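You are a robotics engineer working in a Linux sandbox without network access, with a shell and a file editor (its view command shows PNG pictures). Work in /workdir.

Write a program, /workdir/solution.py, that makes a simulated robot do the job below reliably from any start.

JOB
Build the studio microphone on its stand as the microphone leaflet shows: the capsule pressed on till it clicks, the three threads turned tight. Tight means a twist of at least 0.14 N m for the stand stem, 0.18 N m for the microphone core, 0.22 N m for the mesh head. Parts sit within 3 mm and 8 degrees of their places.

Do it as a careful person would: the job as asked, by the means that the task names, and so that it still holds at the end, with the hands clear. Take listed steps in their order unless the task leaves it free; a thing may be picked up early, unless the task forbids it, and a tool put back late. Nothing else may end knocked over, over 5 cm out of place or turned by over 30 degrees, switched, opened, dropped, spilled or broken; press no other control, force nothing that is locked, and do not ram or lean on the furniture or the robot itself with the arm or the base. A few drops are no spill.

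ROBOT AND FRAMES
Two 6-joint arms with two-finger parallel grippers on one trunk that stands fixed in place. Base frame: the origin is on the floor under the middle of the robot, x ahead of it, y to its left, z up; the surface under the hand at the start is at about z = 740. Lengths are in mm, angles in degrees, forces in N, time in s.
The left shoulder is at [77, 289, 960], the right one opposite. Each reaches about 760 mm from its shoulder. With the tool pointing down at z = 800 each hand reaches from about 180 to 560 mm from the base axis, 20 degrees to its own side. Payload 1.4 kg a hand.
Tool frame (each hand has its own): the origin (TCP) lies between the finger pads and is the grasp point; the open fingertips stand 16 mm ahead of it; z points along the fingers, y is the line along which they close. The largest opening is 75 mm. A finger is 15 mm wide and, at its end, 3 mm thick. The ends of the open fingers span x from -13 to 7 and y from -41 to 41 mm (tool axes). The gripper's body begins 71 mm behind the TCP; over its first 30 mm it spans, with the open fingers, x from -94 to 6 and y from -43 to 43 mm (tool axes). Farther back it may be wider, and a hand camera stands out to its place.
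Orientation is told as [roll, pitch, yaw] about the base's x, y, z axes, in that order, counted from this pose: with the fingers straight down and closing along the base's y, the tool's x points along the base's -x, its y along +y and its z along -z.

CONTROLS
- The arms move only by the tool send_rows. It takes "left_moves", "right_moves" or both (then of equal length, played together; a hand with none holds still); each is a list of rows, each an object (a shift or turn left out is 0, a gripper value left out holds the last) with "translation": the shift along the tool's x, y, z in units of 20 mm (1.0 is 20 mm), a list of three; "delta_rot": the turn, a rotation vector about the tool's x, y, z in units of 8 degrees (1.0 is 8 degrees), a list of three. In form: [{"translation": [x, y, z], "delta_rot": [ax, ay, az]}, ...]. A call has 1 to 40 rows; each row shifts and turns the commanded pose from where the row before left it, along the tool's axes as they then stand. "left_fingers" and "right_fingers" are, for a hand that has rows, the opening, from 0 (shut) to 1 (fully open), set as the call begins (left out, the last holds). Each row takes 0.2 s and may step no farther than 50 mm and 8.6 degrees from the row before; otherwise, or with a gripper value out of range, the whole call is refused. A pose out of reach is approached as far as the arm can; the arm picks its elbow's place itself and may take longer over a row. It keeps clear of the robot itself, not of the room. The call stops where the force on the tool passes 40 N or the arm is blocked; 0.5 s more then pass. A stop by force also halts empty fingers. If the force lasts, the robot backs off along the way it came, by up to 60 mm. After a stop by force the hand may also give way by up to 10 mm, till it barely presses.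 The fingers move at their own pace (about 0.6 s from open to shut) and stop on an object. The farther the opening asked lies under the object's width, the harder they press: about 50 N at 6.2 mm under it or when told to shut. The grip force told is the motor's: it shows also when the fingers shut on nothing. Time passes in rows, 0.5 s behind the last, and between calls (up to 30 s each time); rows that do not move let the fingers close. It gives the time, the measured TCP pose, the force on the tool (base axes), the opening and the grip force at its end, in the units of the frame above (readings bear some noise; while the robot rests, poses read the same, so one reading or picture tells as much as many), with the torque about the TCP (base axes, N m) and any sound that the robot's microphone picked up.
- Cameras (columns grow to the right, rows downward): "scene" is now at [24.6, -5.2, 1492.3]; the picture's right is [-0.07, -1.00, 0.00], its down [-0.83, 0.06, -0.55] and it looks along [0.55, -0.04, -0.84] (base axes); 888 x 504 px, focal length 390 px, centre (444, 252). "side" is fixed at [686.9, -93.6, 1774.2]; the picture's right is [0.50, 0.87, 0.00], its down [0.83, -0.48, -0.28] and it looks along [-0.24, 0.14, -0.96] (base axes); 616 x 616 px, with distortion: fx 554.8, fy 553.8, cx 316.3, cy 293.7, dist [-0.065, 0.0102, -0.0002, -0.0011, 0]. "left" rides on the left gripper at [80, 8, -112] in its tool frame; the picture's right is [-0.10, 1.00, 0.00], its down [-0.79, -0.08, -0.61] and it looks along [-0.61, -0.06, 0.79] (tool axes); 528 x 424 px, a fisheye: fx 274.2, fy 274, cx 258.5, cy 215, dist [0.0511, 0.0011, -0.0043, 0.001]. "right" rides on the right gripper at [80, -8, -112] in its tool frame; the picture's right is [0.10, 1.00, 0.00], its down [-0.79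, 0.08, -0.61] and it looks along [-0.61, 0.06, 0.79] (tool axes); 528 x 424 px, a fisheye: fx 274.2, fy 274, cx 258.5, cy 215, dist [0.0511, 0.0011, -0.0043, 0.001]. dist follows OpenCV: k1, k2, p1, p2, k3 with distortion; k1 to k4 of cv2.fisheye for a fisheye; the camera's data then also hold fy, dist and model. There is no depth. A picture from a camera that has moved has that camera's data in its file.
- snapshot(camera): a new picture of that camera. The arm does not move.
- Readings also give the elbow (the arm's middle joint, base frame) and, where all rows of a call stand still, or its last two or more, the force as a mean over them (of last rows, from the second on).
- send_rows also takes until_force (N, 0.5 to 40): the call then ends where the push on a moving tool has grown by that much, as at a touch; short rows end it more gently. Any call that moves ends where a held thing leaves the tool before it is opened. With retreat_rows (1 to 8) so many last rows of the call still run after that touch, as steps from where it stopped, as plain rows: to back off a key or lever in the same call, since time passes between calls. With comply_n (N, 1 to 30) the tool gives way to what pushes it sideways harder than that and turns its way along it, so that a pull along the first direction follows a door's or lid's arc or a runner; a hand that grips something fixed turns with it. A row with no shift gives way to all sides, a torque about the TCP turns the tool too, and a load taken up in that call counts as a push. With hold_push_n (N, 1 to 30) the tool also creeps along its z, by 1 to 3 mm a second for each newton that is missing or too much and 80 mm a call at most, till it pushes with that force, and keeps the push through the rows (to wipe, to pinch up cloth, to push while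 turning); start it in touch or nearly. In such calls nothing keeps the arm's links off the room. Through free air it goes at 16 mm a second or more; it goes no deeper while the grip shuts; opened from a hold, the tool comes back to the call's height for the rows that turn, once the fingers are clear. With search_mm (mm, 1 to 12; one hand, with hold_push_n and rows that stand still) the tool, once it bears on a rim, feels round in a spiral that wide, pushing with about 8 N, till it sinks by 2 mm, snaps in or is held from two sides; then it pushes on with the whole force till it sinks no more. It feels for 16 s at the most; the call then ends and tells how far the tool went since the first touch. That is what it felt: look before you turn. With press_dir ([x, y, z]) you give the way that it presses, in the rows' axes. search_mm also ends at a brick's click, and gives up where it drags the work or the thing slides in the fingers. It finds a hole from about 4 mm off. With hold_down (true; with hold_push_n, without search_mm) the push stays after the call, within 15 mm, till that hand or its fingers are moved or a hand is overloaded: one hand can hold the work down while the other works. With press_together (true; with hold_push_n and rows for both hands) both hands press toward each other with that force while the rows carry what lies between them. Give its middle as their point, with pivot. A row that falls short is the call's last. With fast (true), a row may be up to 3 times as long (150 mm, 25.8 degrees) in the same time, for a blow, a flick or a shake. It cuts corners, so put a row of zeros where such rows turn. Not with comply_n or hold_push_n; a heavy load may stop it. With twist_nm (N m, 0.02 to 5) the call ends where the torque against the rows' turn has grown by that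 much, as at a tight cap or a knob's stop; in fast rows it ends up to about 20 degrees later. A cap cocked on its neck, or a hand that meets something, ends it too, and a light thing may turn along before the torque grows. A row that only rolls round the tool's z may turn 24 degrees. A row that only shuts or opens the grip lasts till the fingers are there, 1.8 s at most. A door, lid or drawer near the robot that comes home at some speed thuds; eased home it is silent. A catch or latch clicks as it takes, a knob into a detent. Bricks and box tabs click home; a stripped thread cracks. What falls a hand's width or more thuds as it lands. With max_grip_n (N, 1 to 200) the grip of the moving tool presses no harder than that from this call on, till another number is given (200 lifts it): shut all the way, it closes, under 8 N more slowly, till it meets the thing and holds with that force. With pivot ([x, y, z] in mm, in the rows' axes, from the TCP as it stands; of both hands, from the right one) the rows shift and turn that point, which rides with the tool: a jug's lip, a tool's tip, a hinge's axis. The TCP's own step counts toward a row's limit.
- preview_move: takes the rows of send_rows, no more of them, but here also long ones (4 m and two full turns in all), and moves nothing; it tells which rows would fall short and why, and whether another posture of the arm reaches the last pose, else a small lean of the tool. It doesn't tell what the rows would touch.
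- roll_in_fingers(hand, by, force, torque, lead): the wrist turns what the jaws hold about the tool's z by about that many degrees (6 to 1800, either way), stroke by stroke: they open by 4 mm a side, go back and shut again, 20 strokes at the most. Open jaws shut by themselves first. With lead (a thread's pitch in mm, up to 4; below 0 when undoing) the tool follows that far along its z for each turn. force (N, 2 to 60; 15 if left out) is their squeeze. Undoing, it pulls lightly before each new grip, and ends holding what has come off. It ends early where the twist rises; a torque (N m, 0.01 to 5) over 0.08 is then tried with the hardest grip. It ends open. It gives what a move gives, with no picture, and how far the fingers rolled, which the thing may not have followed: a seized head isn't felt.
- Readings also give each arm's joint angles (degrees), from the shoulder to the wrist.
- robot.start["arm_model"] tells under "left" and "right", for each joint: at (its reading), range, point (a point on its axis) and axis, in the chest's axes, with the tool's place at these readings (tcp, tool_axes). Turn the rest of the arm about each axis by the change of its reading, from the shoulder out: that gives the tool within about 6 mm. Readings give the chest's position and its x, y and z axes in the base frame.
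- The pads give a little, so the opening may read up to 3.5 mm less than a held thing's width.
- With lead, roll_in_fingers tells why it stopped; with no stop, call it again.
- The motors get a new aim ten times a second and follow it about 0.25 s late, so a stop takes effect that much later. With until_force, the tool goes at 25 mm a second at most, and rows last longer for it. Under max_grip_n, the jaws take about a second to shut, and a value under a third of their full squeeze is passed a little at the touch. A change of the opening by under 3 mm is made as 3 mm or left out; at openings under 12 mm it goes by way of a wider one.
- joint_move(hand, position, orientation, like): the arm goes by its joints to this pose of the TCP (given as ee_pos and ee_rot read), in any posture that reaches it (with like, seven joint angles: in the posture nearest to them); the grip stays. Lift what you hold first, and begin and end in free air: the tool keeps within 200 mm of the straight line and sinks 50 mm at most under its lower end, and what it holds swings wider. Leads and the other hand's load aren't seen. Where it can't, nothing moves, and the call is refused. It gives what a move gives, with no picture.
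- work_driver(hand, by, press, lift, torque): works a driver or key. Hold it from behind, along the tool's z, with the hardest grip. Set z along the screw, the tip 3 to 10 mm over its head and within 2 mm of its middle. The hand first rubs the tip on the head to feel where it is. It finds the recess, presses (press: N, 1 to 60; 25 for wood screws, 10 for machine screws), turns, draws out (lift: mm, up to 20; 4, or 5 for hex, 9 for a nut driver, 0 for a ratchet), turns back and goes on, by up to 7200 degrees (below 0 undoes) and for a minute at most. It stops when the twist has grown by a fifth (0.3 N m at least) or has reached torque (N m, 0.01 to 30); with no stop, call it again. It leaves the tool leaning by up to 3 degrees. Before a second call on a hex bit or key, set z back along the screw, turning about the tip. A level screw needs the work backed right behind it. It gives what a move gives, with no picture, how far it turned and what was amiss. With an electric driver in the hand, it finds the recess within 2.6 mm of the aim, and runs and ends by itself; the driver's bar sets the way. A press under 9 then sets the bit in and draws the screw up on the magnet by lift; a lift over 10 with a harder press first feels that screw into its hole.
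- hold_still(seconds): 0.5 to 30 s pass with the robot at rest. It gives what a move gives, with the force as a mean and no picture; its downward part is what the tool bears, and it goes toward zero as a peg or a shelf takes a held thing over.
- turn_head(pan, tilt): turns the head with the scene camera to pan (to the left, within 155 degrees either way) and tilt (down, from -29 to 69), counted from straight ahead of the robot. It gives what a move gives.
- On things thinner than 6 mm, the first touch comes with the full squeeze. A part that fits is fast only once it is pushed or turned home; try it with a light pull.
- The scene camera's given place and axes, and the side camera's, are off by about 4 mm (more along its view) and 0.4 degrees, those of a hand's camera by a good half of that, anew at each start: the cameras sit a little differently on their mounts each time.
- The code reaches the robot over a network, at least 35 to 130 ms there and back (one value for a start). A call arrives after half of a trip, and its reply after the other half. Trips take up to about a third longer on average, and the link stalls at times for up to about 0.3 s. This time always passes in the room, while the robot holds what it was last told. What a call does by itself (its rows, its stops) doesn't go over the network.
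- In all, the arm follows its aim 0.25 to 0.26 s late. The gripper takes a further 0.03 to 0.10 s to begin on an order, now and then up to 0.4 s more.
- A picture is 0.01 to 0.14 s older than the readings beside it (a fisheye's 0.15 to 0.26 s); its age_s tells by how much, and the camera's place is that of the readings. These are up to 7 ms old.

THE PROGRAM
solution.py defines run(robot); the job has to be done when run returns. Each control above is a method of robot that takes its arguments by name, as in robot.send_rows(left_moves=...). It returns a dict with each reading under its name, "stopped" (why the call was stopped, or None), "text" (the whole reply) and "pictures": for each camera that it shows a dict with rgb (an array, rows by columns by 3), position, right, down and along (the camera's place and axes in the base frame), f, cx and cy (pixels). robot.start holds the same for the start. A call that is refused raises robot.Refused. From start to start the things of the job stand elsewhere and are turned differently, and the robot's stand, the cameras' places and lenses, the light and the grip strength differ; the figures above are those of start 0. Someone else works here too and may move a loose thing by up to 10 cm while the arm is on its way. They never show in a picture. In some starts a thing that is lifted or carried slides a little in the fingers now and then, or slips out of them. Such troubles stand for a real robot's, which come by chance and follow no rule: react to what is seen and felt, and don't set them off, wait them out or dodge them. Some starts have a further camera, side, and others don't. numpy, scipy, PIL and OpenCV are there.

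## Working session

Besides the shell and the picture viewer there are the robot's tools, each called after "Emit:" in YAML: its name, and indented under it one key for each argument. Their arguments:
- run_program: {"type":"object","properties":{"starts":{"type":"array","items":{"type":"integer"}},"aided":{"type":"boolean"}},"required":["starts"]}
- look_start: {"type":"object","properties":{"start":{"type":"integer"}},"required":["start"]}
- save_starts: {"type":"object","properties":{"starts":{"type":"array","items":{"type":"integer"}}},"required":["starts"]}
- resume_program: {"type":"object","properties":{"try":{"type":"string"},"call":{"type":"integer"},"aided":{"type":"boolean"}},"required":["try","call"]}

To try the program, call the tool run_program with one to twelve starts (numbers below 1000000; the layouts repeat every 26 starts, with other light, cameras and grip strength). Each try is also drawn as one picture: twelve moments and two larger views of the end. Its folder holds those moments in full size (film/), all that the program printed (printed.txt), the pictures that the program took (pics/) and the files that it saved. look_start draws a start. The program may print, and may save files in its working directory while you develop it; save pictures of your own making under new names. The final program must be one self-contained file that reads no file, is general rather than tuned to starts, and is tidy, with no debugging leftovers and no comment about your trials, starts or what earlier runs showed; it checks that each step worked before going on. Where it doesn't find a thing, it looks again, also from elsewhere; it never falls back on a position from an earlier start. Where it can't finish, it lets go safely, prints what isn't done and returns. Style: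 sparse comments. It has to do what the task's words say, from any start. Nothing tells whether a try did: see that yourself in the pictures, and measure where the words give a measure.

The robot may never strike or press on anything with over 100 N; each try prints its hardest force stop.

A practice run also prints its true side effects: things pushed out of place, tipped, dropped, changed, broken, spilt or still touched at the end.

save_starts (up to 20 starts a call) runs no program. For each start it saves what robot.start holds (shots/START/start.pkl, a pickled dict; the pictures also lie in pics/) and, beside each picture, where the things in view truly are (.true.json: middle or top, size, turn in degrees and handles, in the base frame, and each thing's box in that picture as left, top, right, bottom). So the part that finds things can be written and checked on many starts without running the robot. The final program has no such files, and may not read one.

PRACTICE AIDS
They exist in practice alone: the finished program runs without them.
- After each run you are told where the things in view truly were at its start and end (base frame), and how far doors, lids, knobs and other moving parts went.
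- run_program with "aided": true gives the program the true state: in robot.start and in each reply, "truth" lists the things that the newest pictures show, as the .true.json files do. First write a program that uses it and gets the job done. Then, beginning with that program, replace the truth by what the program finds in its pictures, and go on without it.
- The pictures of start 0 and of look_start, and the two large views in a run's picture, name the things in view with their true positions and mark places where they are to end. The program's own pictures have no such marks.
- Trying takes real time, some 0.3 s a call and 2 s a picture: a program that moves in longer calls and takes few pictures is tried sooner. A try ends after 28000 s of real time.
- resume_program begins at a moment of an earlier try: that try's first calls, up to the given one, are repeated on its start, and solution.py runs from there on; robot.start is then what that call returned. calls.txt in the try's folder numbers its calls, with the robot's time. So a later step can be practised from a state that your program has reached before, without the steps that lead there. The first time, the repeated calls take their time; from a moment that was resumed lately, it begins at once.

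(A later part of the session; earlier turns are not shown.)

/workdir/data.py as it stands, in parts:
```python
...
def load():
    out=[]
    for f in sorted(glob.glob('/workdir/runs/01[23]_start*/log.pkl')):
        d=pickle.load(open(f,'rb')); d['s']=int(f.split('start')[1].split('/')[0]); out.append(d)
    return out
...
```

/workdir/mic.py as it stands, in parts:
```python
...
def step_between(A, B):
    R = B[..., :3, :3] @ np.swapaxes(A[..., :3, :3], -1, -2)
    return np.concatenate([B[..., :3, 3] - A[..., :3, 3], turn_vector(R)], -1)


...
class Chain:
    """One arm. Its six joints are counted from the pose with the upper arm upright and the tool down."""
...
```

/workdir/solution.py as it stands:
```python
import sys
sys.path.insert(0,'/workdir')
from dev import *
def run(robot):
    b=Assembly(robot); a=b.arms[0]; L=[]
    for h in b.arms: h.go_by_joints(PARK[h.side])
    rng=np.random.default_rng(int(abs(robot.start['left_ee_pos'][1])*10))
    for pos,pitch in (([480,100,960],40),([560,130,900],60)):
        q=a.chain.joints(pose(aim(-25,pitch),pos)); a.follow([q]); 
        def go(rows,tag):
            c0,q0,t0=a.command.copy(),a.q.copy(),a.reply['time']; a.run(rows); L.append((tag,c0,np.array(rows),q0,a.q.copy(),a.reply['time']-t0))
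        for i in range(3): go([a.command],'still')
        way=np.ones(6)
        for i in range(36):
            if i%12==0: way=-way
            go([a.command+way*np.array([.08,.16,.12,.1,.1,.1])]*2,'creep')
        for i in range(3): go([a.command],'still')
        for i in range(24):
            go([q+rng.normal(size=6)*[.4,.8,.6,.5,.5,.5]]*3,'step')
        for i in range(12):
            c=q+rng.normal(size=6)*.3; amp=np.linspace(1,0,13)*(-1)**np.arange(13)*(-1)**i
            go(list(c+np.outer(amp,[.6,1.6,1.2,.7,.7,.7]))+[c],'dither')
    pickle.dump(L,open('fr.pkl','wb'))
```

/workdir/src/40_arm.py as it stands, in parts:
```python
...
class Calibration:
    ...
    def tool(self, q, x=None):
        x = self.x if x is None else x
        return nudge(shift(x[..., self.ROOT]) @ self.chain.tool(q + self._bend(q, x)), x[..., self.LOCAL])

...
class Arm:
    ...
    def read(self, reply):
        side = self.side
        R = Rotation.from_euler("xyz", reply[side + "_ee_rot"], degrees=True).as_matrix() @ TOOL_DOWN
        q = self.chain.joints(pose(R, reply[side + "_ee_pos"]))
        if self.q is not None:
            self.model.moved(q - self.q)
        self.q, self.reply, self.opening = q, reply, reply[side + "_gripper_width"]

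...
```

Emit:
run_program:
  starts: [6,3]
  aided: true

```text
start 6: the program crashed; ended at 186 s after 149 calls; force stops 0; side effects: none; picture: runs/035_start6/film.png
truly, at the start (base frame, mm): rubber damper middle [497.0, 349.0, 753.0], turned -62.0 degrees; microphone sleeve middle [363.0, 290.0, 776.0], turned 0.0 degrees; trim ring middle [444.0, -242.0, 756.0], turned 157.0 degrees; pop shield middle [492.0, -210.0, 852.0], turned -90.0 degrees; stand stem middle [434.0, 253.0, 764.0], turned -90.0 degrees; microphone core middle [541.0, 205.0, 771.0], turned 80.0 degrees; microphone capsule middle [515.0, -136.0, 762.0], turned -27.0 degrees; mesh head middle [549.0, 7.0, 775.0], turned -93.0 degrees; microphone stand base middle [430.0, 30.0, 768.0], turned -90.0 degrees; microphone work board middle [420.0, 30.0, 754.0], turned -90.0 degrees
truly, at the end (base frame, mm): rubber damper middle [497.0, 349.0, 753.0], turned -62.0 degrees; microphone sleeve middle [363.0, 290.0, 776.0], turned 0.0 degrees; trim ring middle [444.0, -242.0, 756.0], turned 157.0 degrees; pop shield middle [492.0, -210.0, 852.0], turned -90.0 degrees; stand stem middle [434.0, 253.0, 764.0], turned -90.0 degrees; microphone core middle [541.0, 205.0, 771.0], turned 80.0 degrees; microphone capsule middle [515.0, -136.0, 762.0], turned -27.0 degrees; mesh head middle [549.0, 7.0, 775.0], turned -93.0 degrees; microphone stand base middle [430.0, 30.0, 768.0], turned -90.0 degrees; microphone work board middle [420.0, 30.0, 754.0], turned -90.0 degrees; folded orange t-shirt middle [413.0, -410.0, 771.0], turned -89.0 degrees; folded orange t-shirt middle [423.0, -406.0, 750.0], turned -91.0 degrees; microphone leaflet middle [862.0, 178.0, 873.0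], turned -88.0 degrees; earplug case middle [430.0, -695.0, 749.0], turned -2.0 degrees; orange t-shirt middle [665.0, -456.0, 778.0], its own corners (two of the hem, then the upper outer ends) [[653.0, -475.0, 745.0], [662.0, -423.0, 746.0], [636.0, -367.0, 745.0], [726.0, -505.0, 745.0]], the middle of its top edge [658.0, -430.0, 813.0], 18% lying open
Traceback (most recent call last):
  File "solution.py", line 22, in run
    go(list(c+np.outer(amp,[.6,1.6,1.2,.7,.7,.7]))+[c],'dither')
    ~~^^^^^^^^^^^^^^^^^^^^^^^^^^^^^^^^^^^^^^^^^^^^^^^^^^^^^^^^^^
  File "solution.py", line 11, in go
    c0,q0,t0=a.command.copy(),a.q.copy(),a.reply['time']; a.run(rows); L.append((tag,c0,np.array(rows),q0,a.q.copy(),a.reply['time']-t0))
                                                          ~~~~~^^^^^^
  File "/workdir/mic.py", line 1237, in run
    self.read(self.robot.send_rows(**{self.side + "_moves": rows}, **options))
              ~~~~~~~~~~~~~~~~~~~~^^^^^^^^^^^^^^^^^^^^^^^^^^^^^^^^^^^^^^^^^^^
Refused: row 2 steps farther than a row can; nothing moved

start 3: the program crashed; ended at 197 s after 149 calls; force stops 0; side effects: none; picture: runs/035_start3/film.png
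truly, at the start (base frame, mm): rubber damper middle [518.0, 292.0, 757.0], turned 176.0 degrees; microphone sleeve middle [408.0, 30.0, 776.0], turned -56.0 degrees; trim ring middle [411.0, -249.0, 756.0], turned 107.0 degrees; pop shield middle [592.0, -210.0, 852.0], turned -90.0 degrees; stand stem middle [499.0, 363.0, 752.0], turned 108.0 degrees; microphone core middle [421.0, 284.0, 772.0], turned -14.0 degrees; microphone capsule middle [439.0, -88.0, 762.0], turned -124.0 degrees; mesh head middle [704.0, -128.0, 762.0], turned 93.0 degrees; microphone stand base middle [530.0, 30.0, 768.0], turned -90.0 degrees; microphone work board middle [520.0, 30.0, 754.0], turned -90.0 degrees; folded orange t-shirt middle [513.0, -410.0, 771.0], turned -89.0 degrees; folded orange t-shirt middle [523.0, -406.0, 750.0], turned -91.0 degrees
truly, at the end (base frame, mm): rubber damper middle [518.0, 292.0, 757.0], turned 176.0 degrees; microphone sleeve middle [408.0, 30.0, 776.0], turned -56.0 degrees; trim ring middle [411.0, -249.0, 756.0], turned 107.0 degrees; pop shield middle [592.0, -210.0, 852.0], turned -90.0 degrees; stand stem middle [499.0, 363.0, 752.0], turned 108.0 degrees; microphone core middle [421.0, 284.0, 772.0], turned -14.0 degrees; microphone capsule middle [439.0, -88.0, 762.0], turned -124.0 degrees; mesh head middle [704.0, -128.0, 762.0], turned 93.0 degrees; microphone stand base middle [530.0, 30.0, 768.0], turned -90.0 degrees; microphone work board middle [520.0, 30.0, 754.0], turned -90.0 degrees; folded orange t-shirt middle [513.0, -410.0, 771.0], turned -89.0 degrees; folded orange t-shirt middle [523.0, -406.0, 750.0], turned -91.0 degrees; earplug case middle [530.0, -695.0, 749.0], turned -2.0 degrees; microphone leaflet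 middle [980.0, 178.0, 873.0], turned -90.0 degrees
Traceback (most recent call last):
  File "solution.py", line 22, in run
    go(list(c+np.outer(amp,[.6,1.6,1.2,.7,.7,.7]))+[c],'dither')
    ~~^^^^^^^^^^^^^^^^^^^^^^^^^^^^^^^^^^^^^^^^^^^^^^^^^^^^^^^^^^
  File "solution.py", line 11, in go
    c0,q0,t0=a.command.copy(),a.q.copy(),a.reply['time']; a.run(rows); L.append((tag,c0,np.array(rows),q0,a.q.copy(),a.reply['time']-t0))
                                                          ~~~~~^^^^^^
  File "/workdir/mic.py", line 1237, in run
    self.read(self.robot.send_rows(**{self.side + "_moves": rows}, **options))
              ~~~~~~~~~~~~~~~~~~~~^^^^^^^^^^^^^^^^^^^^^^^^^^^^^^^^^^^^^^^^^^^
Refused: row 2 steps farther than a row can; nothing moved
```

```bash
cd /workdir; python3 - <<'EOF'
s=open('solution.py').read()
s=s.replace("[.6,1.6,1.2,.7,.7,.7]","[.5,1.2,.8,.5,.5,.5]").replace("a.reply['time']-t0))","a.reply['time']-t0)); pickle.dump(L,open('fr.pkl','wb'))")
open('solution.py','w').write(s)
EOF
```

```text
(no output)
```

Emit:
run_program:
  starts: [3]
  aided: true

```text
start 3: the program ran to its end; ended at 238 s after 160 calls; force stops 0; side effects: none; picture: runs/036_start3/film.png
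truly, at the start (base frame, mm): rubber damper middle [518.0, 292.0, 757.0], turned 176.0 degrees; microphone sleeve middle [408.0, 30.0, 776.0], turned -56.0 degrees; trim ring middle [411.0, -249.0, 756.0], turned 107.0 degrees; pop shield middle [592.0, -210.0, 852.0], turned -90.0 degrees; stand stem middle [499.0, 363.0, 752.0], turned 108.0 degrees; microphone core middle [421.0, 284.0, 772.0], turned -14.0 degrees; microphone capsule middle [439.0, -88.0, 762.0], turned -124.0 degrees; mesh head middle [704.0, -128.0, 762.0], turned 93.0 degrees; microphone stand base middle [530.0, 30.0, 768.0], turned -90.0 degrees; microphone work board middle [520.0, 30.0, 754.0], turned -90.0 degrees; folded orange t-shirt middle [513.0, -410.0, 771.0], turned -89.0 degrees; folded orange t-shirt middle [523.0, -406.0, 750.0], turned -91.0 degrees
truly, at the end (base frame, mm): rubber damper middle [518.0, 292.0, 757.0], turned 176.0 degrees; microphone sleeve middle [408.0, 30.0, 776.0], turned -56.0 degrees; trim ring middle [411.0, -249.0, 756.0], turned 107.0 degrees; pop shield middle [592.0, -210.0, 852.0], turned -90.0 degrees; stand stem middle [499.0, 363.0, 752.0], turned 108.0 degrees; microphone core middle [421.0, 284.0, 772.0], turned -14.0 degrees; microphone capsule middle [439.0, -88.0, 762.0], turned -124.0 degrees; mesh head middle [704.0, -128.0, 762.0], turned 93.0 degrees; microphone stand base middle [530.0, 30.0, 768.0], turned -90.0 degrees; microphone work board middle [520.0, 30.0, 754.0], turned -90.0 degrees; folded orange t-shirt middle [513.0, -410.0, 771.0], turned -89.0 degrees; folded orange t-shirt middle [523.0, -406.0, 750.0], turned -91.0 degrees; earplug case middle [530.0, -695.0, 749.0], turned -2.0 degrees; microphone leaflet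 middle [980.0, 178.0, 873.0], turned -90.0 degrees
```

```bash
cd /workdir; python3 - <<'EOF'
import pickle,numpy as np
np.set_printoptions(precision=2,suppress=True,linewidth=200,sign=' ',floatmode='fixed')
L=pickle.load(open('runs/036_start3/fr.pkl','rb'))
for i,(tag,c0,rows,q0,q1,dt) in enumerate(L[78:]):
    if tag=='creep' and i>26: continue
    print(tag[:2],'dc',rows[-1]-c0,'dq',q1-q0,'lead',rows[-1]-q1)
EOF
```

```text
st dc [ 0.00  0.00  0.00  0.00  0.00  0.00] dq [ 0.00  0.00  0.00  0.00  0.00  0.00] lead [ 0.35  0.22  0.26 -0.23 -0.68 -0.25]
st dc [ 0.00  0.00  0.00  0.00  0.00  0.00] dq [ 0.00  0.01  0.01 -0.02  0.00  0.00] lead [ 0.35  0.21  0.25 -0.21 -0.68 -0.25]
st dc [ 0.00  0.00  0.00  0.00  0.00  0.00] dq [ 0.01  0.01 -0.10  0.19 -0.00 -0.02] lead [ 0.34  0.20  0.35 -0.40 -0.67 -0.24]
cr dc [-0.08 -0.16 -0.12 -0.10 -0.10 -0.10] dq [-0.03  0.04 -0.01 -0.02 -0.16 -0.04] lead [ 0.29  0.00  0.24 -0.48 -0.62 -0.30]
cr dc [-0.08 -0.16 -0.12 -0.10 -0.10 -0.10] dq [ 0.03 -0.05  0.09 -0.33 -0.28 -0.23] lead [ 0.19 -0.11  0.03 -0.26 -0.44 -0.18]
cr dc [-0.08 -0.16 -0.12 -0.10 -0.10 -0.10] dq [-0.05  0.04 -0.31 -0.02 -0.12 -0.13] lead [ 0.16 -0.31  0.22 -0.33 -0.42 -0.14]
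cr dc [-0.08 -0.16 -0.12 -0.10 -0.10 -0.10] dq [-0.05 -0.05  0.01 -0.13 -0.36 -0.00] lead [ 0.13 -0.41  0.09 -0.30 -0.16 -0.24]
cr dc [-0.08 -0.16 -0.12 -0.10 -0.10 -0.10] dq [-0.07 -0.02 -0.01 -0.17 -0.08 -0.23] lead [ 0.12 -0.56 -0.02 -0.23 -0.18 -0.11]
cr dc [-0.08 -0.16 -0.12 -0.10 -0.10 -0.10] dq [ 0.02 -0.15 -0.11 -0.23 -0.24  0.01] lead [ 0.02 -0.56 -0.03 -0.11 -0.04 -0.22]
cr dc [-0.08 -0.16 -0.12 -0.10 -0.10 -0.10] dq [-0.16 -0.23 -0.05  0.06  0.26 -0.03] lead [ 0.11 -0.50 -0.10 -0.27 -0.40 -0.29]
cr dc [-0.08 -0.16 -0.12 -0.10 -0.10 -0.10] dq [-0.00 -0.08 -0.27 -0.04 -0.24 -0.32] lead [ 0.03 -0.58  0.06 -0.32 -0.26 -0.08]
cr dc [-0.08 -0.16 -0.12 -0.10 -0.10 -0.10] dq [-0.01 -0.10 -0.13 -0.15 -0.21  0.02] lead [-0.04 -0.63  0.07 -0.27 -0.15 -0.19]
cr dc [-0.08 -0.16 -0.12 -0.10 -0.10 -0.10] dq [-0.16 -0.19  0.06 -0.19  0.09 -0.20] lead [ 0.03 -0.60 -0.11 -0.18 -0.34 -0.10]
cr dc [-0.08 -0.16 -0.12 -0.10 -0.10 -0.10] dq [ 0.04 -0.07 -0.24  0.03 -0.26  0.03] lead [-0.09 -0.69  0.00 -0.31 -0.18 -0.23]
cr dc [-0.08 -0.16 -0.12 -0.10 -0.10 -0.10] dq [-0.05 -0.20 -0.03 -0.57 -0.17 -0.06] lead [-0.12 -0.65 -0.09  0.16 -0.11 -0.27]
cr dc [ 0.08  0.16  0.12  0.10  0.10  0.10] dq [-0.04 -0.01 -0.02  0.32  0.16 -0.03] lead [ 0.01 -0.48  0.05 -0.06 -0.17 -0.13]
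cr dc [ 0.08  0.16  0.12  0.10  0.10  0.10] dq [ 0.04 -0.00  0.02 -0.12  0.06  0.00] lead [ 0.05 -0.32  0.16  0.17 -0.13 -0.04]
cr dc [ 0.08  0.16  0.12  0.10  0.10  0.10] dq [ 0.15 -0.02  0.08  0.16 -0.14 -0.01] lead [-0.02 -0.14  0.20  0.11  0.11  0.08]
cr dc [ 0.08  0.16  0.12  0.10  0.10  0.10] dq [-0.09  0.01  0.22 -0.15  0.35  0.20] lead [ 0.15  0.01  0.10  0.36 -0.14 -0.02]
cr dc [ 0.08  0.16  0.12  0.10  0.10  0.10] dq [ 0.18  0.19  0.29  0.25 -0.24 -0.02] lead [ 0.05 -0.03 -0.07  0.21  0.20  0.10]
cr dc [ 0.08  0.16  0.12  0.10  0.10  0.10] dq [ 0.05  0.01 -0.05  0.12  0.23  0.10] lead [ 0.08  0.12  0.10  0.19  0.07  0.09]
cr dc [ 0.08  0.16  0.12  0.10  0.10  0.10] dq [ 0.01  0.18  0.12 -0.00  0.13  0.27] lead [ 0.15  0.10  0.10  0.29  0.04 -0.08]
cr dc [ 0.08  0.16  0.12  0.10  0.10  0.10] dq [-0.01  0.10  0.21 -0.03  0.34 -0.08] lead [ 0.24  0.16  0.01  0.42 -0.21  0.11]
cr dc [ 0.08  0.16  0.12  0.10  0.10  0.10] dq [ 0.17  0.28  0.01  0.13 -0.20  0.19] lead [ 0.15  0.04  0.12  0.39  0.09  0.02]
cr dc [ 0.08  0.16  0.12  0.10  0.10  0.10] dq [-0.00  0.03  0.31  0.24  0.32  0.02] lead [ 0.24  0.17 -0.07  0.25 -0.13  0.10]
cr dc [ 0.08  0.16  0.12  0.10  0.10  0.10] dq [ 0.05  0.25 -0.02 -0.04  0.12  0.14] lead [ 0.26  0.08  0.06  0.39 -0.15  0.06]
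cr dc [ 0.08  0.16  0.12  0.10  0.10  0.10] dq [ 0.16  0.13 -0.03  0.41 -0.08  0.15] lead [ 0.18  0.11  0.21  0.08  0.03  0.01]
st dc [ 0.00  0.00  0.00  0.00  0.00  0.00] dq [-0.05 -0.00  0.01 -0.02  0.15  0.03] lead [ 0.08 -0.63 -0.00 -0.10 -0.54 -0.14]
st dc [ 0.00  0.00  0.00  0.00  0.00  0.00] dq [ 0.00 -0.01 -0.01  0.02  0.00  0.00] lead [ 0.08 -0.62  0.01 -0.12 -0.54 -0.14]
st dc [ 0.00  0.00  0.00  0.00  0.00  0.00] dq [ 0.04  0.01 -0.05  0.04 -0.12 -0.06] lead [ 0.04 -0.63  0.06 -0.16 -0.41 -0.08]
st dc [ 0.55  2.73  1.00  0.33  0.77  1.67] dq [ 0.32  1.98  0.73  0.03  0.44  1.43] lead [ 0.28  0.12  0.33  0.14 -0.09  0.16]
st dc [ 0.37 -1.29  0.89  1.20  0.46 -0.65] dq [ 0.47 -0.62  1.07  1.05  0.18 -0.36] lead [ 0.17 -0.55  0.15  0.28  0.19 -0.13]
st dc [-0.40 -0.10  0.52  0.60 -0.74 -0.64] dq [-0.25 -0.08  0.52  0.19 -0.30 -0.46] lead [ 0.03 -0.56  0.14  0.69 -0.25 -0.31]
st dc [-0.10  0.12 -0.25 -0.31  0.43  1.16] dq [-0.12 -0.02 -0.03  0.13  0.15  0.62] lead [ 0.04 -0.43 -0.08  0.25  0.02  0.23]
st dc [-0.15 -0.00 -0.46 -0.76  0.22 -0.94] dq [-0.04  0.01 -0.33 -0.39  0.05 -0.51] lead [-0.06 -0.44 -0.21 -0.12  0.19 -0.20]
st dc [ 0.68  1.41 -0.38 -0.15 -0.21  0.97] dq [ 0.27  0.83 -0.56  0.02  0.06  0.69] lead [ 0.35  0.14 -0.03 -0.30 -0.08  0.07]
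st dc [ 0.06 -1.36  0.02  0.07 -0.42 -0.17] dq [ 0.16 -0.51 -0.07  0.00 -0.28 -0.02] lead [ 0.24 -0.71  0.06 -0.23 -0.22 -0.09]
st dc [ 0.13 -0.60  0.88 -0.33  1.01 -0.04] dq [ 0.11 -0.85  0.64 -0.64  0.65  0.04] lead [ 0.25 -0.46  0.30  0.07  0.15 -0.17]
st dc [-0.58 -0.36 -1.04  0.90  0.17  0.13] dq [-0.35 -0.42 -0.34  0.83  0.44  0.07] lead [ 0.03 -0.41 -0.39  0.14 -0.12 -0.10]
st dc [ 0.08  1.78  0.25 -0.75 -0.72  0.62] dq [ 0.03  1.03 -0.18 -0.62 -0.54  0.45] lead [ 0.08  0.34  0.05  0.01 -0.30  0.06]
st dc [-0.01 -1.11 -0.75  0.89 -0.44 -0.95] dq [ 0.06 -0.07 -0.41  0.73 -0.63 -0.45] lead [ 0.01 -0.70 -0.30  0.17 -0.11 -0.43]
st dc [ 0.45  1.73  1.62 -0.06  1.33  0.29] dq [ 0.19  0.72  1.07  0.15  1.28  0.01] lead [ 0.27  0.32  0.25 -0.03 -0.06 -0.15]
st dc [ 0.22 -0.37  0.00 -0.31  0.28  0.22] dq [ 0.32 -0.01  0.14 -0.23  0.06  0.05] lead [ 0.17 -0.03  0.12 -0.12  0.15  0.01]
st dc [-0.60 -1.19 -0.62 -0.14 -1.25 -1.04] dq [-0.49 -0.73  0.07 -0.30 -0.62 -0.83] lead [ 0.06 -0.50 -0.56  0.05 -0.48 -0.20]
st dc [ 1.02  0.27 -0.32  0.68  0.65  0.80] dq [ 1.01  0.06 -0.59  0.53 -0.02  0.40] lead [ 0.06 -0.29 -0.29  0.19  0.19  0.20]
st dc [-0.74  0.04 -0.63 -0.91 -0.60 -0.20] dq [-0.67 -0.03 -0.73 -0.34 -0.19  0.07] lead [-0.00 -0.23 -0.19 -0.38 -0.22 -0.07]
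st dc [ 0.21 -0.38  0.65 -0.35 -0.81 -0.27] dq [ 0.09 -0.02  0.29 -0.92 -0.76 -0.21] lead [ 0.11 -0.58  0.18  0.19 -0.27 -0.13]
st dc [-0.48  0.54 -0.90  0.16  1.21  0.05] dq [-0.31  0.01 -0.45  0.27  0.91 -0.02] lead [-0.06 -0.05 -0.27  0.08  0.03 -0.05]
st dc [ 0.48 -0.01  0.33  0.72 -0.11  0.27] dq [ 0.23  0.04 -0.05  0.11  0.03  0.17] lead [ 0.19 -0.11  0.11  0.69 -0.11  0.05]
st dc [-1.06  0.16  0.66 -0.74  0.44 -0.05] dq [-0.90 -0.07  0.60 -0.17  0.53 -0.05] lead [ 0.03  0.13  0.17  0.12 -0.20  0.04]
st dc [ 1.27 -0.09 -0.59  0.55  0.81  0.50] dq [ 1.09  0.03 -0.15  0.50  0.42  0.40] lead [ 0.21  0.01 -0.27  0.17  0.20  0.14]
st dc [-0.31 -1.36 -0.04  0.62 -0.98 -0.47] dq [-0.24 -0.85  0.00  0.28 -0.56 -0.11] lead [ 0.14 -0.50 -0.31  0.52 -0.22 -0.22]
st dc [ 0.28  1.69  0.02 -0.64 -0.25  0.05] dq [ 0.19  0.78 -0.11 -0.36 -0.18  0.02] lead [ 0.23  0.41 -0.17  0.23 -0.30 -0.18]
st dc [-0.46 -0.43  0.51  0.58 -0.13 -0.07] dq [-0.27  0.02 -0.01  0.70 -0.18 -0.10] lead [ 0.03 -0.04  0.34  0.11 -0.25 -0.15]
di dc [ 0.54  0.11 -0.11 -0.92  0.09  0.33] dq [ 0.36  0.22  0.16 -0.79  0.14  0.31] lead [ 0.21 -0.15  0.06 -0.02 -0.30 -0.13]
di dc [-0.03  0.21 -0.23  0.53 -0.35 -0.77] dq [-0.04  0.10 -0.11  0.44 -0.41 -0.88] lead [ 0.21 -0.04 -0.06  0.07 -0.23 -0.03]
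di dc [ 0.16 -0.68  0.52 -0.45  0.08  0.40] dq [ 0.19 -0.65  0.33 -0.18 -0.03  0.41] lead [ 0.18 -0.07  0.13 -0.20 -0.13 -0.04]
di dc [-0.36  0.10 -0.07  0.35  0.21  0.02] dq [-0.34  0.29 -0.13  0.13  0.26 -0.01] lead [ 0.16 -0.26  0.19  0.02 -0.18 -0.01]
di dc [-0.38  0.33  0.01 -0.04  0.03  0.07] dq [-0.31  0.28  0.35 -0.43  0.07  0.18] lead [ 0.08 -0.21 -0.15  0.42 -0.22 -0.13]
di dc [-0.03 -0.27 -0.59 -0.46  0.10 -0.12] dq [-0.12 -0.31 -0.85  0.15  0.14 -0.21] lead [ 0.17 -0.17  0.11 -0.18 -0.26 -0.03]
di dc [ 0.06  0.34  0.34  0.43 -0.08  0.14] dq [-0.01  0.26  0.53  0.21  0.10  0.18] lead [ 0.25 -0.09 -0.08  0.03 -0.44 -0.07]
di dc [ 0.32 -0.07  0.12 -0.02  0.01 -0.24] dq [ 0.34 -0.06 -0.08  0.15 -0.14  0.03] lead [ 0.24 -0.11  0.13 -0.14 -0.29 -0.34]
di dc [-0.51  0.04  0.54 -0.47  0.34  0.02] dq [-0.46  0.22  0.45 -0.49  0.33 -0.24] lead [ 0.19 -0.29  0.22 -0.11 -0.28 -0.08]
di dc [-0.04  0.24 -0.89 -0.10 -0.31 -0.06] dq [-0.12  0.06 -0.80 -0.05 -0.20 -0.04] lead [ 0.26 -0.11  0.13 -0.16 -0.38 -0.10]
di dc [ 0.73 -0.45 -0.09  0.49  0.22  0.72] dq [ 0.70 -0.39 -0.05  0.43  0.22  0.69] lead [ 0.29 -0.16  0.09 -0.10 -0.39 -0.06]
di dc [-0.75  0.46  0.42  0.20 -0.41 -0.94] dq [-0.72  0.52  0.53 -0.21 -0.46 -0.73] lead [ 0.25 -0.22 -0.02  0.31 -0.34 -0.27]
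```

```bash
cd /workdir; python3 - <<'EOF'
from dev import *
np.set_printoptions(precision=2,suppress=True,linewidth=200,sign=' ',floatmode='fixed')
L=pickle.load(open('runs/036_start3/fr.pkl','rb')); st=pickle.load(open('shots/3/start.pkl','rb')); ch=Chain(st,'left')
for i,(tag,c0,rows,q0,q1,dt) in enumerate(L[78:]):
    if tag=='step' or 28<i<39: continue
    print(tag[:2],'cmd',step_between(ch.tool(c0),ch.tool(rows[-1])),'moved',step_between(ch.tool(q0),ch.tool(q1)),'lag',step_between(ch.tool(q1),ch.tool(rows[-1])))
print(st['text'])
EOF
grep -rn "joint angles" *.py | head
```

```text
st cmd [ 0.00  0.00  0.00  0.00  0.00  0.00] moved [ 0.00  0.00  0.00  0.00  0.00  0.00] lag [-0.50  1.70 -2.90 -0.05  0.24 -0.36]
st cmd [ 0.00  0.00  0.00  0.00  0.00  0.00] moved [-0.00 -0.00 -0.10  0.00  0.00  0.00] lag [-0.50  1.70 -2.80 -0.05  0.24 -0.36]
st cmd [ 0.00  0.00  0.00  0.00  0.00  0.00] moved [ 0.00  0.10 -0.00  0.04  0.09 -0.00] lag [-0.50  1.60 -2.80 -0.09  0.15 -0.36]
cr cmd [ 0.70 -1.21  2.59 -0.08 -0.39 -0.22] moved [-0.20 -0.70 -0.20 -0.05  0.02 -0.19] lag [ 0.40  1.09 -0.01 -0.13 -0.25 -0.39]
cr cmd [ 0.69 -1.21  2.59 -0.08 -0.39 -0.22] moved [ 0.30 -0.50  0.90 -0.04 -0.31 -0.33] lag [ 0.79  0.39  1.68 -0.17 -0.32 -0.28]
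cr cmd [ 0.67 -1.20  2.60 -0.08 -0.39 -0.22] moved [ 1.30 -1.20  1.90 -0.04 -0.31 -0.23] lag [ 0.16  0.38  2.38 -0.21 -0.40 -0.27]
cr cmd [ 0.65 -1.20  2.61 -0.08 -0.39 -0.22] moved [-0.20 -1.50  0.90 -0.22 -0.12 -0.36] lag [ 1.01  0.68  4.09 -0.07 -0.67 -0.12]
cr cmd [ 0.64 -1.20  2.62 -0.08 -0.39 -0.22] moved [ 0.30 -0.80  0.80  0.09 -0.27 -0.25] lag [ 1.35  0.28  5.91 -0.24 -0.79 -0.09]
cr cmd [ 0.62 -1.20  2.63 -0.08 -0.39 -0.21] moved [ 1.00 -0.90  2.90 -0.27 -0.43 -0.19] lag [ 0.97 -0.02  5.64 -0.05 -0.75 -0.12]
cr cmd [ 0.60 -1.19  2.64 -0.08 -0.39 -0.21] moved [ 0.10 -0.80  2.20  0.08 -0.26  0.05] lag [ 1.47 -0.41  6.07 -0.21 -0.87 -0.38]
cr cmd [ 0.59 -1.19  2.64 -0.08 -0.39 -0.21] moved [ 1.30 -0.90  2.80  0.02 -0.46 -0.36] lag [ 0.76 -0.70  5.92 -0.31 -0.80 -0.24]
cr cmd [ 0.57 -1.19  2.65 -0.08 -0.39 -0.21] moved [ 0.80 -1.00  2.40 -0.23 -0.33 -0.19] lag [ 0.53 -0.89  6.17 -0.16 -0.85 -0.27]
cr cmd [ 0.55 -1.19  2.66 -0.08 -0.39 -0.21] moved [ 0.00 -1.10  1.90  0.10 -0.39 -0.17] lag [ 1.09 -0.98  6.93 -0.34 -0.85 -0.31]
cr cmd [ 0.54 -1.18  2.67 -0.08 -0.39 -0.21] moved [ 0.90 -0.70  2.30 -0.22 -0.22 -0.18] lag [ 0.72 -1.47  7.29 -0.20 -1.02 -0.35]
cr cmd [ 0.52 -1.18  2.67 -0.08 -0.39 -0.21] moved [ 1.30 -1.40  4.00 -0.27 -0.77 -0.23] lag [-0.05 -1.25  5.97 -0.01 -0.64 -0.33]
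cr cmd [-0.52  1.18 -2.67  0.08  0.39  0.21] moved [-0.60  0.30 -0.90  0.18  0.24  0.09] lag [ 0.02 -0.37  4.19 -0.11 -0.49 -0.21]
cr cmd [-0.54  1.18 -2.67  0.08  0.39  0.21] moved [ 0.40  0.40  0.30 -0.01 -0.11  0.09] lag [-0.91  0.42  1.23 -0.03  0.01 -0.08]
cr cmd [-0.55  1.19 -2.66  0.08  0.39  0.21] moved [-0.40  1.20 -0.90  0.02  0.22  0.02] lag [-1.07  0.41 -0.53  0.03  0.18  0.11]
cr cmd [-0.57  1.19 -2.65  0.08  0.39  0.21] moved [-0.60  0.20 -1.20  0.01  0.11  0.31] lag [-1.04  1.40 -1.98  0.10  0.46  0.01]
cr cmd [-0.59  1.19 -2.64  0.08  0.39  0.21] moved [-1.80  1.60 -4.60  0.13  0.72 -0.05] lag [ 0.17  0.99 -0.03  0.05  0.12  0.27]
cr cmd [-0.60  1.19 -2.64  0.08  0.39  0.21] moved [ 0.30  1.00 -0.20  0.05  0.09  0.30] lag [-0.73  1.18 -2.46  0.08  0.42  0.19]
cr cmd [-0.62  1.20 -2.63  0.08  0.39  0.21] moved [-0.60  0.50 -2.50 -0.07  0.37  0.26] lag [-0.75  1.88 -2.59  0.22  0.43  0.15]
cr cmd [-0.64  1.20 -2.62  0.08  0.39  0.22] moved [-0.60  1.20 -2.30  0.30  0.18  0.25] lag [-0.79  1.88 -2.91 -0.00  0.64  0.11]
cr cmd [-0.65  1.20 -2.61  0.08  0.39  0.22] moved [-0.40  1.00 -3.00 -0.11  0.51  0.08] lag [-1.04  2.08 -2.52  0.19  0.52  0.24]
cr cmd [-0.67  1.20 -2.60  0.08  0.39  0.22] moved [-1.80  1.50 -3.30  0.31  0.52  0.29] lag [ 0.09  1.79 -1.82 -0.04  0.39  0.17]
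cr cmd [-0.69  1.21 -2.59  0.08  0.39  0.22] moved [ 0.20  0.70 -2.00  0.00  0.22  0.23] lag [-0.80  2.29 -2.41  0.04  0.55  0.16]
cr cmd [-0.70  1.21 -2.59  0.08  0.39  0.22] moved [-0.70  1.40 -2.30 -0.00  0.56  0.16] lag [-0.80  2.10 -2.70  0.13  0.38  0.21]
cr cmd [ 0.70 -1.21  2.59 -0.08 -0.39 -0.22] moved [-0.10 -0.50  0.10 -0.04 -0.09 -0.10] lag [ 0.00  1.39 -0.21  0.09  0.09  0.10]
cr cmd [ 0.69 -1.21  2.59 -0.08 -0.39 -0.22] moved [ 0.50 -0.20  0.70  0.05 -0.13 -0.03] lag [ 0.19  0.39  1.68 -0.04 -0.17 -0.09]
st cmd [ 0.00  0.00  0.00  0.00  0.00  0.00] moved [ 0.00 -0.10  0.00  0.04 -0.02  0.09] lag [ 0.25 -0.85  6.17 -0.33 -0.68 -0.47]
st cmd [ 0.00  0.00  0.00  0.00  0.00  0.00] moved [ 0.00 -0.00  0.10  0.00  0.00  0.00] lag [ 0.25 -0.85  6.07 -0.33 -0.68 -0.47]
st cmd [ 0.00  0.00  0.00  0.00  0.00  0.00] moved [ 0.10  0.00  0.10  0.00  0.00 -0.10] lag [ 0.15 -0.85  5.97 -0.33 -0.68 -0.37]
di cmd [ 4.46  3.83  2.77 -0.48 -0.78  0.78] moved [ 2.20  3.00 -0.50 -0.30 -0.30  0.64] lag [ 0.21  1.15  1.01 -0.07 -0.11 -0.12]
di cmd [-0.67 -0.54 -1.93  0.59  0.26 -0.72] moved [-1.00 -0.60 -1.50  0.62  0.16 -0.83] lag [ 0.54  1.21  0.58 -0.10 -0.00  0.00]
di cmd [-0.33  1.54  3.89 -0.45 -0.45  0.42] moved [-0.10  1.50  4.10 -0.48 -0.33  0.38] lag [ 0.31  1.25  0.37 -0.07 -0.13  0.04]
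di cmd [-1.49 -2.45 -1.50  0.19  0.33 -0.17] moved [-0.70 -2.30 -2.10  0.22  0.23 -0.13] lag [-0.47  1.10  0.97 -0.09 -0.02 -0.01]
di cmd [-1.40 -3.23 -2.86  0.05  0.31 -0.32] moved [-1.80 -2.40 -3.50 -0.05  0.24 -0.16] lag [-0.08  0.28  1.61  0.01  0.04 -0.17]
di cmd [ 4.42 -1.24  7.98 -0.24 -1.32 -0.00] moved [ 4.00 -1.80  8.20 -0.07 -1.07 -0.10] lag [ 0.34  0.84  1.39 -0.16 -0.21 -0.07]
di cmd [-3.04  1.20 -6.75  0.17  1.12  0.07] moved [-3.40  1.10 -6.70  0.20  1.01  0.17] lag [ 0.70  0.94  1.34 -0.20 -0.10 -0.16]
di cmd [ 0.54  3.14 -0.18  0.20 -0.06  0.21] moved [ 0.90  2.50  0.60 -0.09  0.04  0.23] lag [ 0.34  1.58  0.55  0.10 -0.19 -0.18]
di cmd [-2.65 -3.10 -2.58  0.18  0.06 -0.21] moved [-2.10 -2.60 -3.50  0.40  0.03 -0.30] lag [-0.21  1.08  1.47 -0.12 -0.16 -0.10]
di cmd [ 3.98 -2.55  4.34 -0.33 -0.69 -0.34] moved [ 3.50 -2.80  5.20 -0.30 -0.74 -0.31] lag [ 0.27  1.33  0.62 -0.14 -0.11 -0.12]
di cmd [ 1.76  6.61  3.00 -0.49  0.19  1.27] moved [ 1.60  6.40  2.40 -0.45  0.21  1.23] lag [ 0.43  1.55  1.21 -0.18 -0.13 -0.08]
di cmd [-5.44 -6.10 -7.56  0.86  0.75 -1.57] moved [-5.00 -6.20 -7.50  0.61  0.60 -1.48] lag [-0.01  1.65  1.15  0.07  0.02 -0.17]
time: 0.0
left_ee_pos: [360.8, 225.2, 970.5]
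left_ee_rot: [-0.2, 0.2, 0.0]
left_wrist_force: [1.0, -0.1, -0.2]
left_moment: [-0.01, -0.02, -0.01]
left_gripper_width: 74.9
left_gripper_force: 0.1
left_joint angles: [12.2, 17.9, 0.0, 85.9, 76.3, 89.8, 12.1]
left_elbow: [159.0, 278.9, 1211.1]
right_ee_pos: [314.5, -101.5, 970.3]
right_ee_rot: [-0.4, 1.0, 0.2]
right_wrist_force: [-0.4, 1.0, -0.9]
right_moment: [0.04, 0.03, -0.01]
right_gripper_width: 74.9
right_gripper_force: 0.2
right_joint angles: [33.6, 20.1, 0.0, 83.3, 77.7, 89.8, 33.4]
right_elbow: [151.9, -238.9, 1208.0]
chest position: [0.1, 0.1, 960.2]
chest axes: [[1.0, 0.0, 0.0], [0.0, 1.0, 0.0], [0.0, 0.0, 1.0]]
head pan, tilt: [0.7, 52.7]
mic.py:1335:        """Clearance of the forearm and the hand at the joint angles q (n, 6): as it is, or empty and so far open."""
mic.py:1921:        """Turns along the joint angles way, pressing lightly, till it is tight. Gives how many of them it passed."""
t10.py:6:    qm=(qm+np.array(r['left_joint angles'])[[0,1,3,4,5,6]])/2
t2.py:13:            pq,Rq=K.fk(np.array(l['r'][h+'_joint angles'])[[0,1,3,4,5,6]])
t3.py:13:            q=np.array(l['r'][h+'_joint angles'])[[0,1,3,4,5,6]]; q,_=K.ik(pm,Rm,q); qc,_=K.ik(*l['cmd'],q)
```

```bash
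cd /workdir; ls; wc -l src/*.py
```

```text
__pycache__
build.py
collect.py
colours.pkl
cols.npy
data.py
det_close.pkl
det_head.pkl
dev.py
devrun.py
devsol.py
fing.npy
fits.pkl
gt.pkl
kin.py
mic.py
mont.py
old
ov.py
pics
runs
shots
solution.py
src
start0
t1.py
t10.py
t11.py
t12.py
t13.py
t14.py
t15.py
t16.py
t17.py
t18.py
t2.py
t20.py
t21.py
t22.py
t23.py
t24.py
t25.py
t26.py
t27.py
t28.py
t3.py
t30.py
t31.py
t32.py
t33.py
t34.py
t35.py
t36.py
t37.py
t38.out
t38.py
t4.py
t5.py
t6.py
t7.py
t8.py
t9.py
vis0.py
x_stem.py
xs.py
   211 src/10_geometry.py
   240 src/20_camera.py
   185 src/30_parts.py
    73 src/35_room.py
   393 src/37_sight.py
   337 src/40_arm.py
   143 src/50_grasp.py
   193 src/60_bench.py
   279 src/70_steps.py
  2054 total
```

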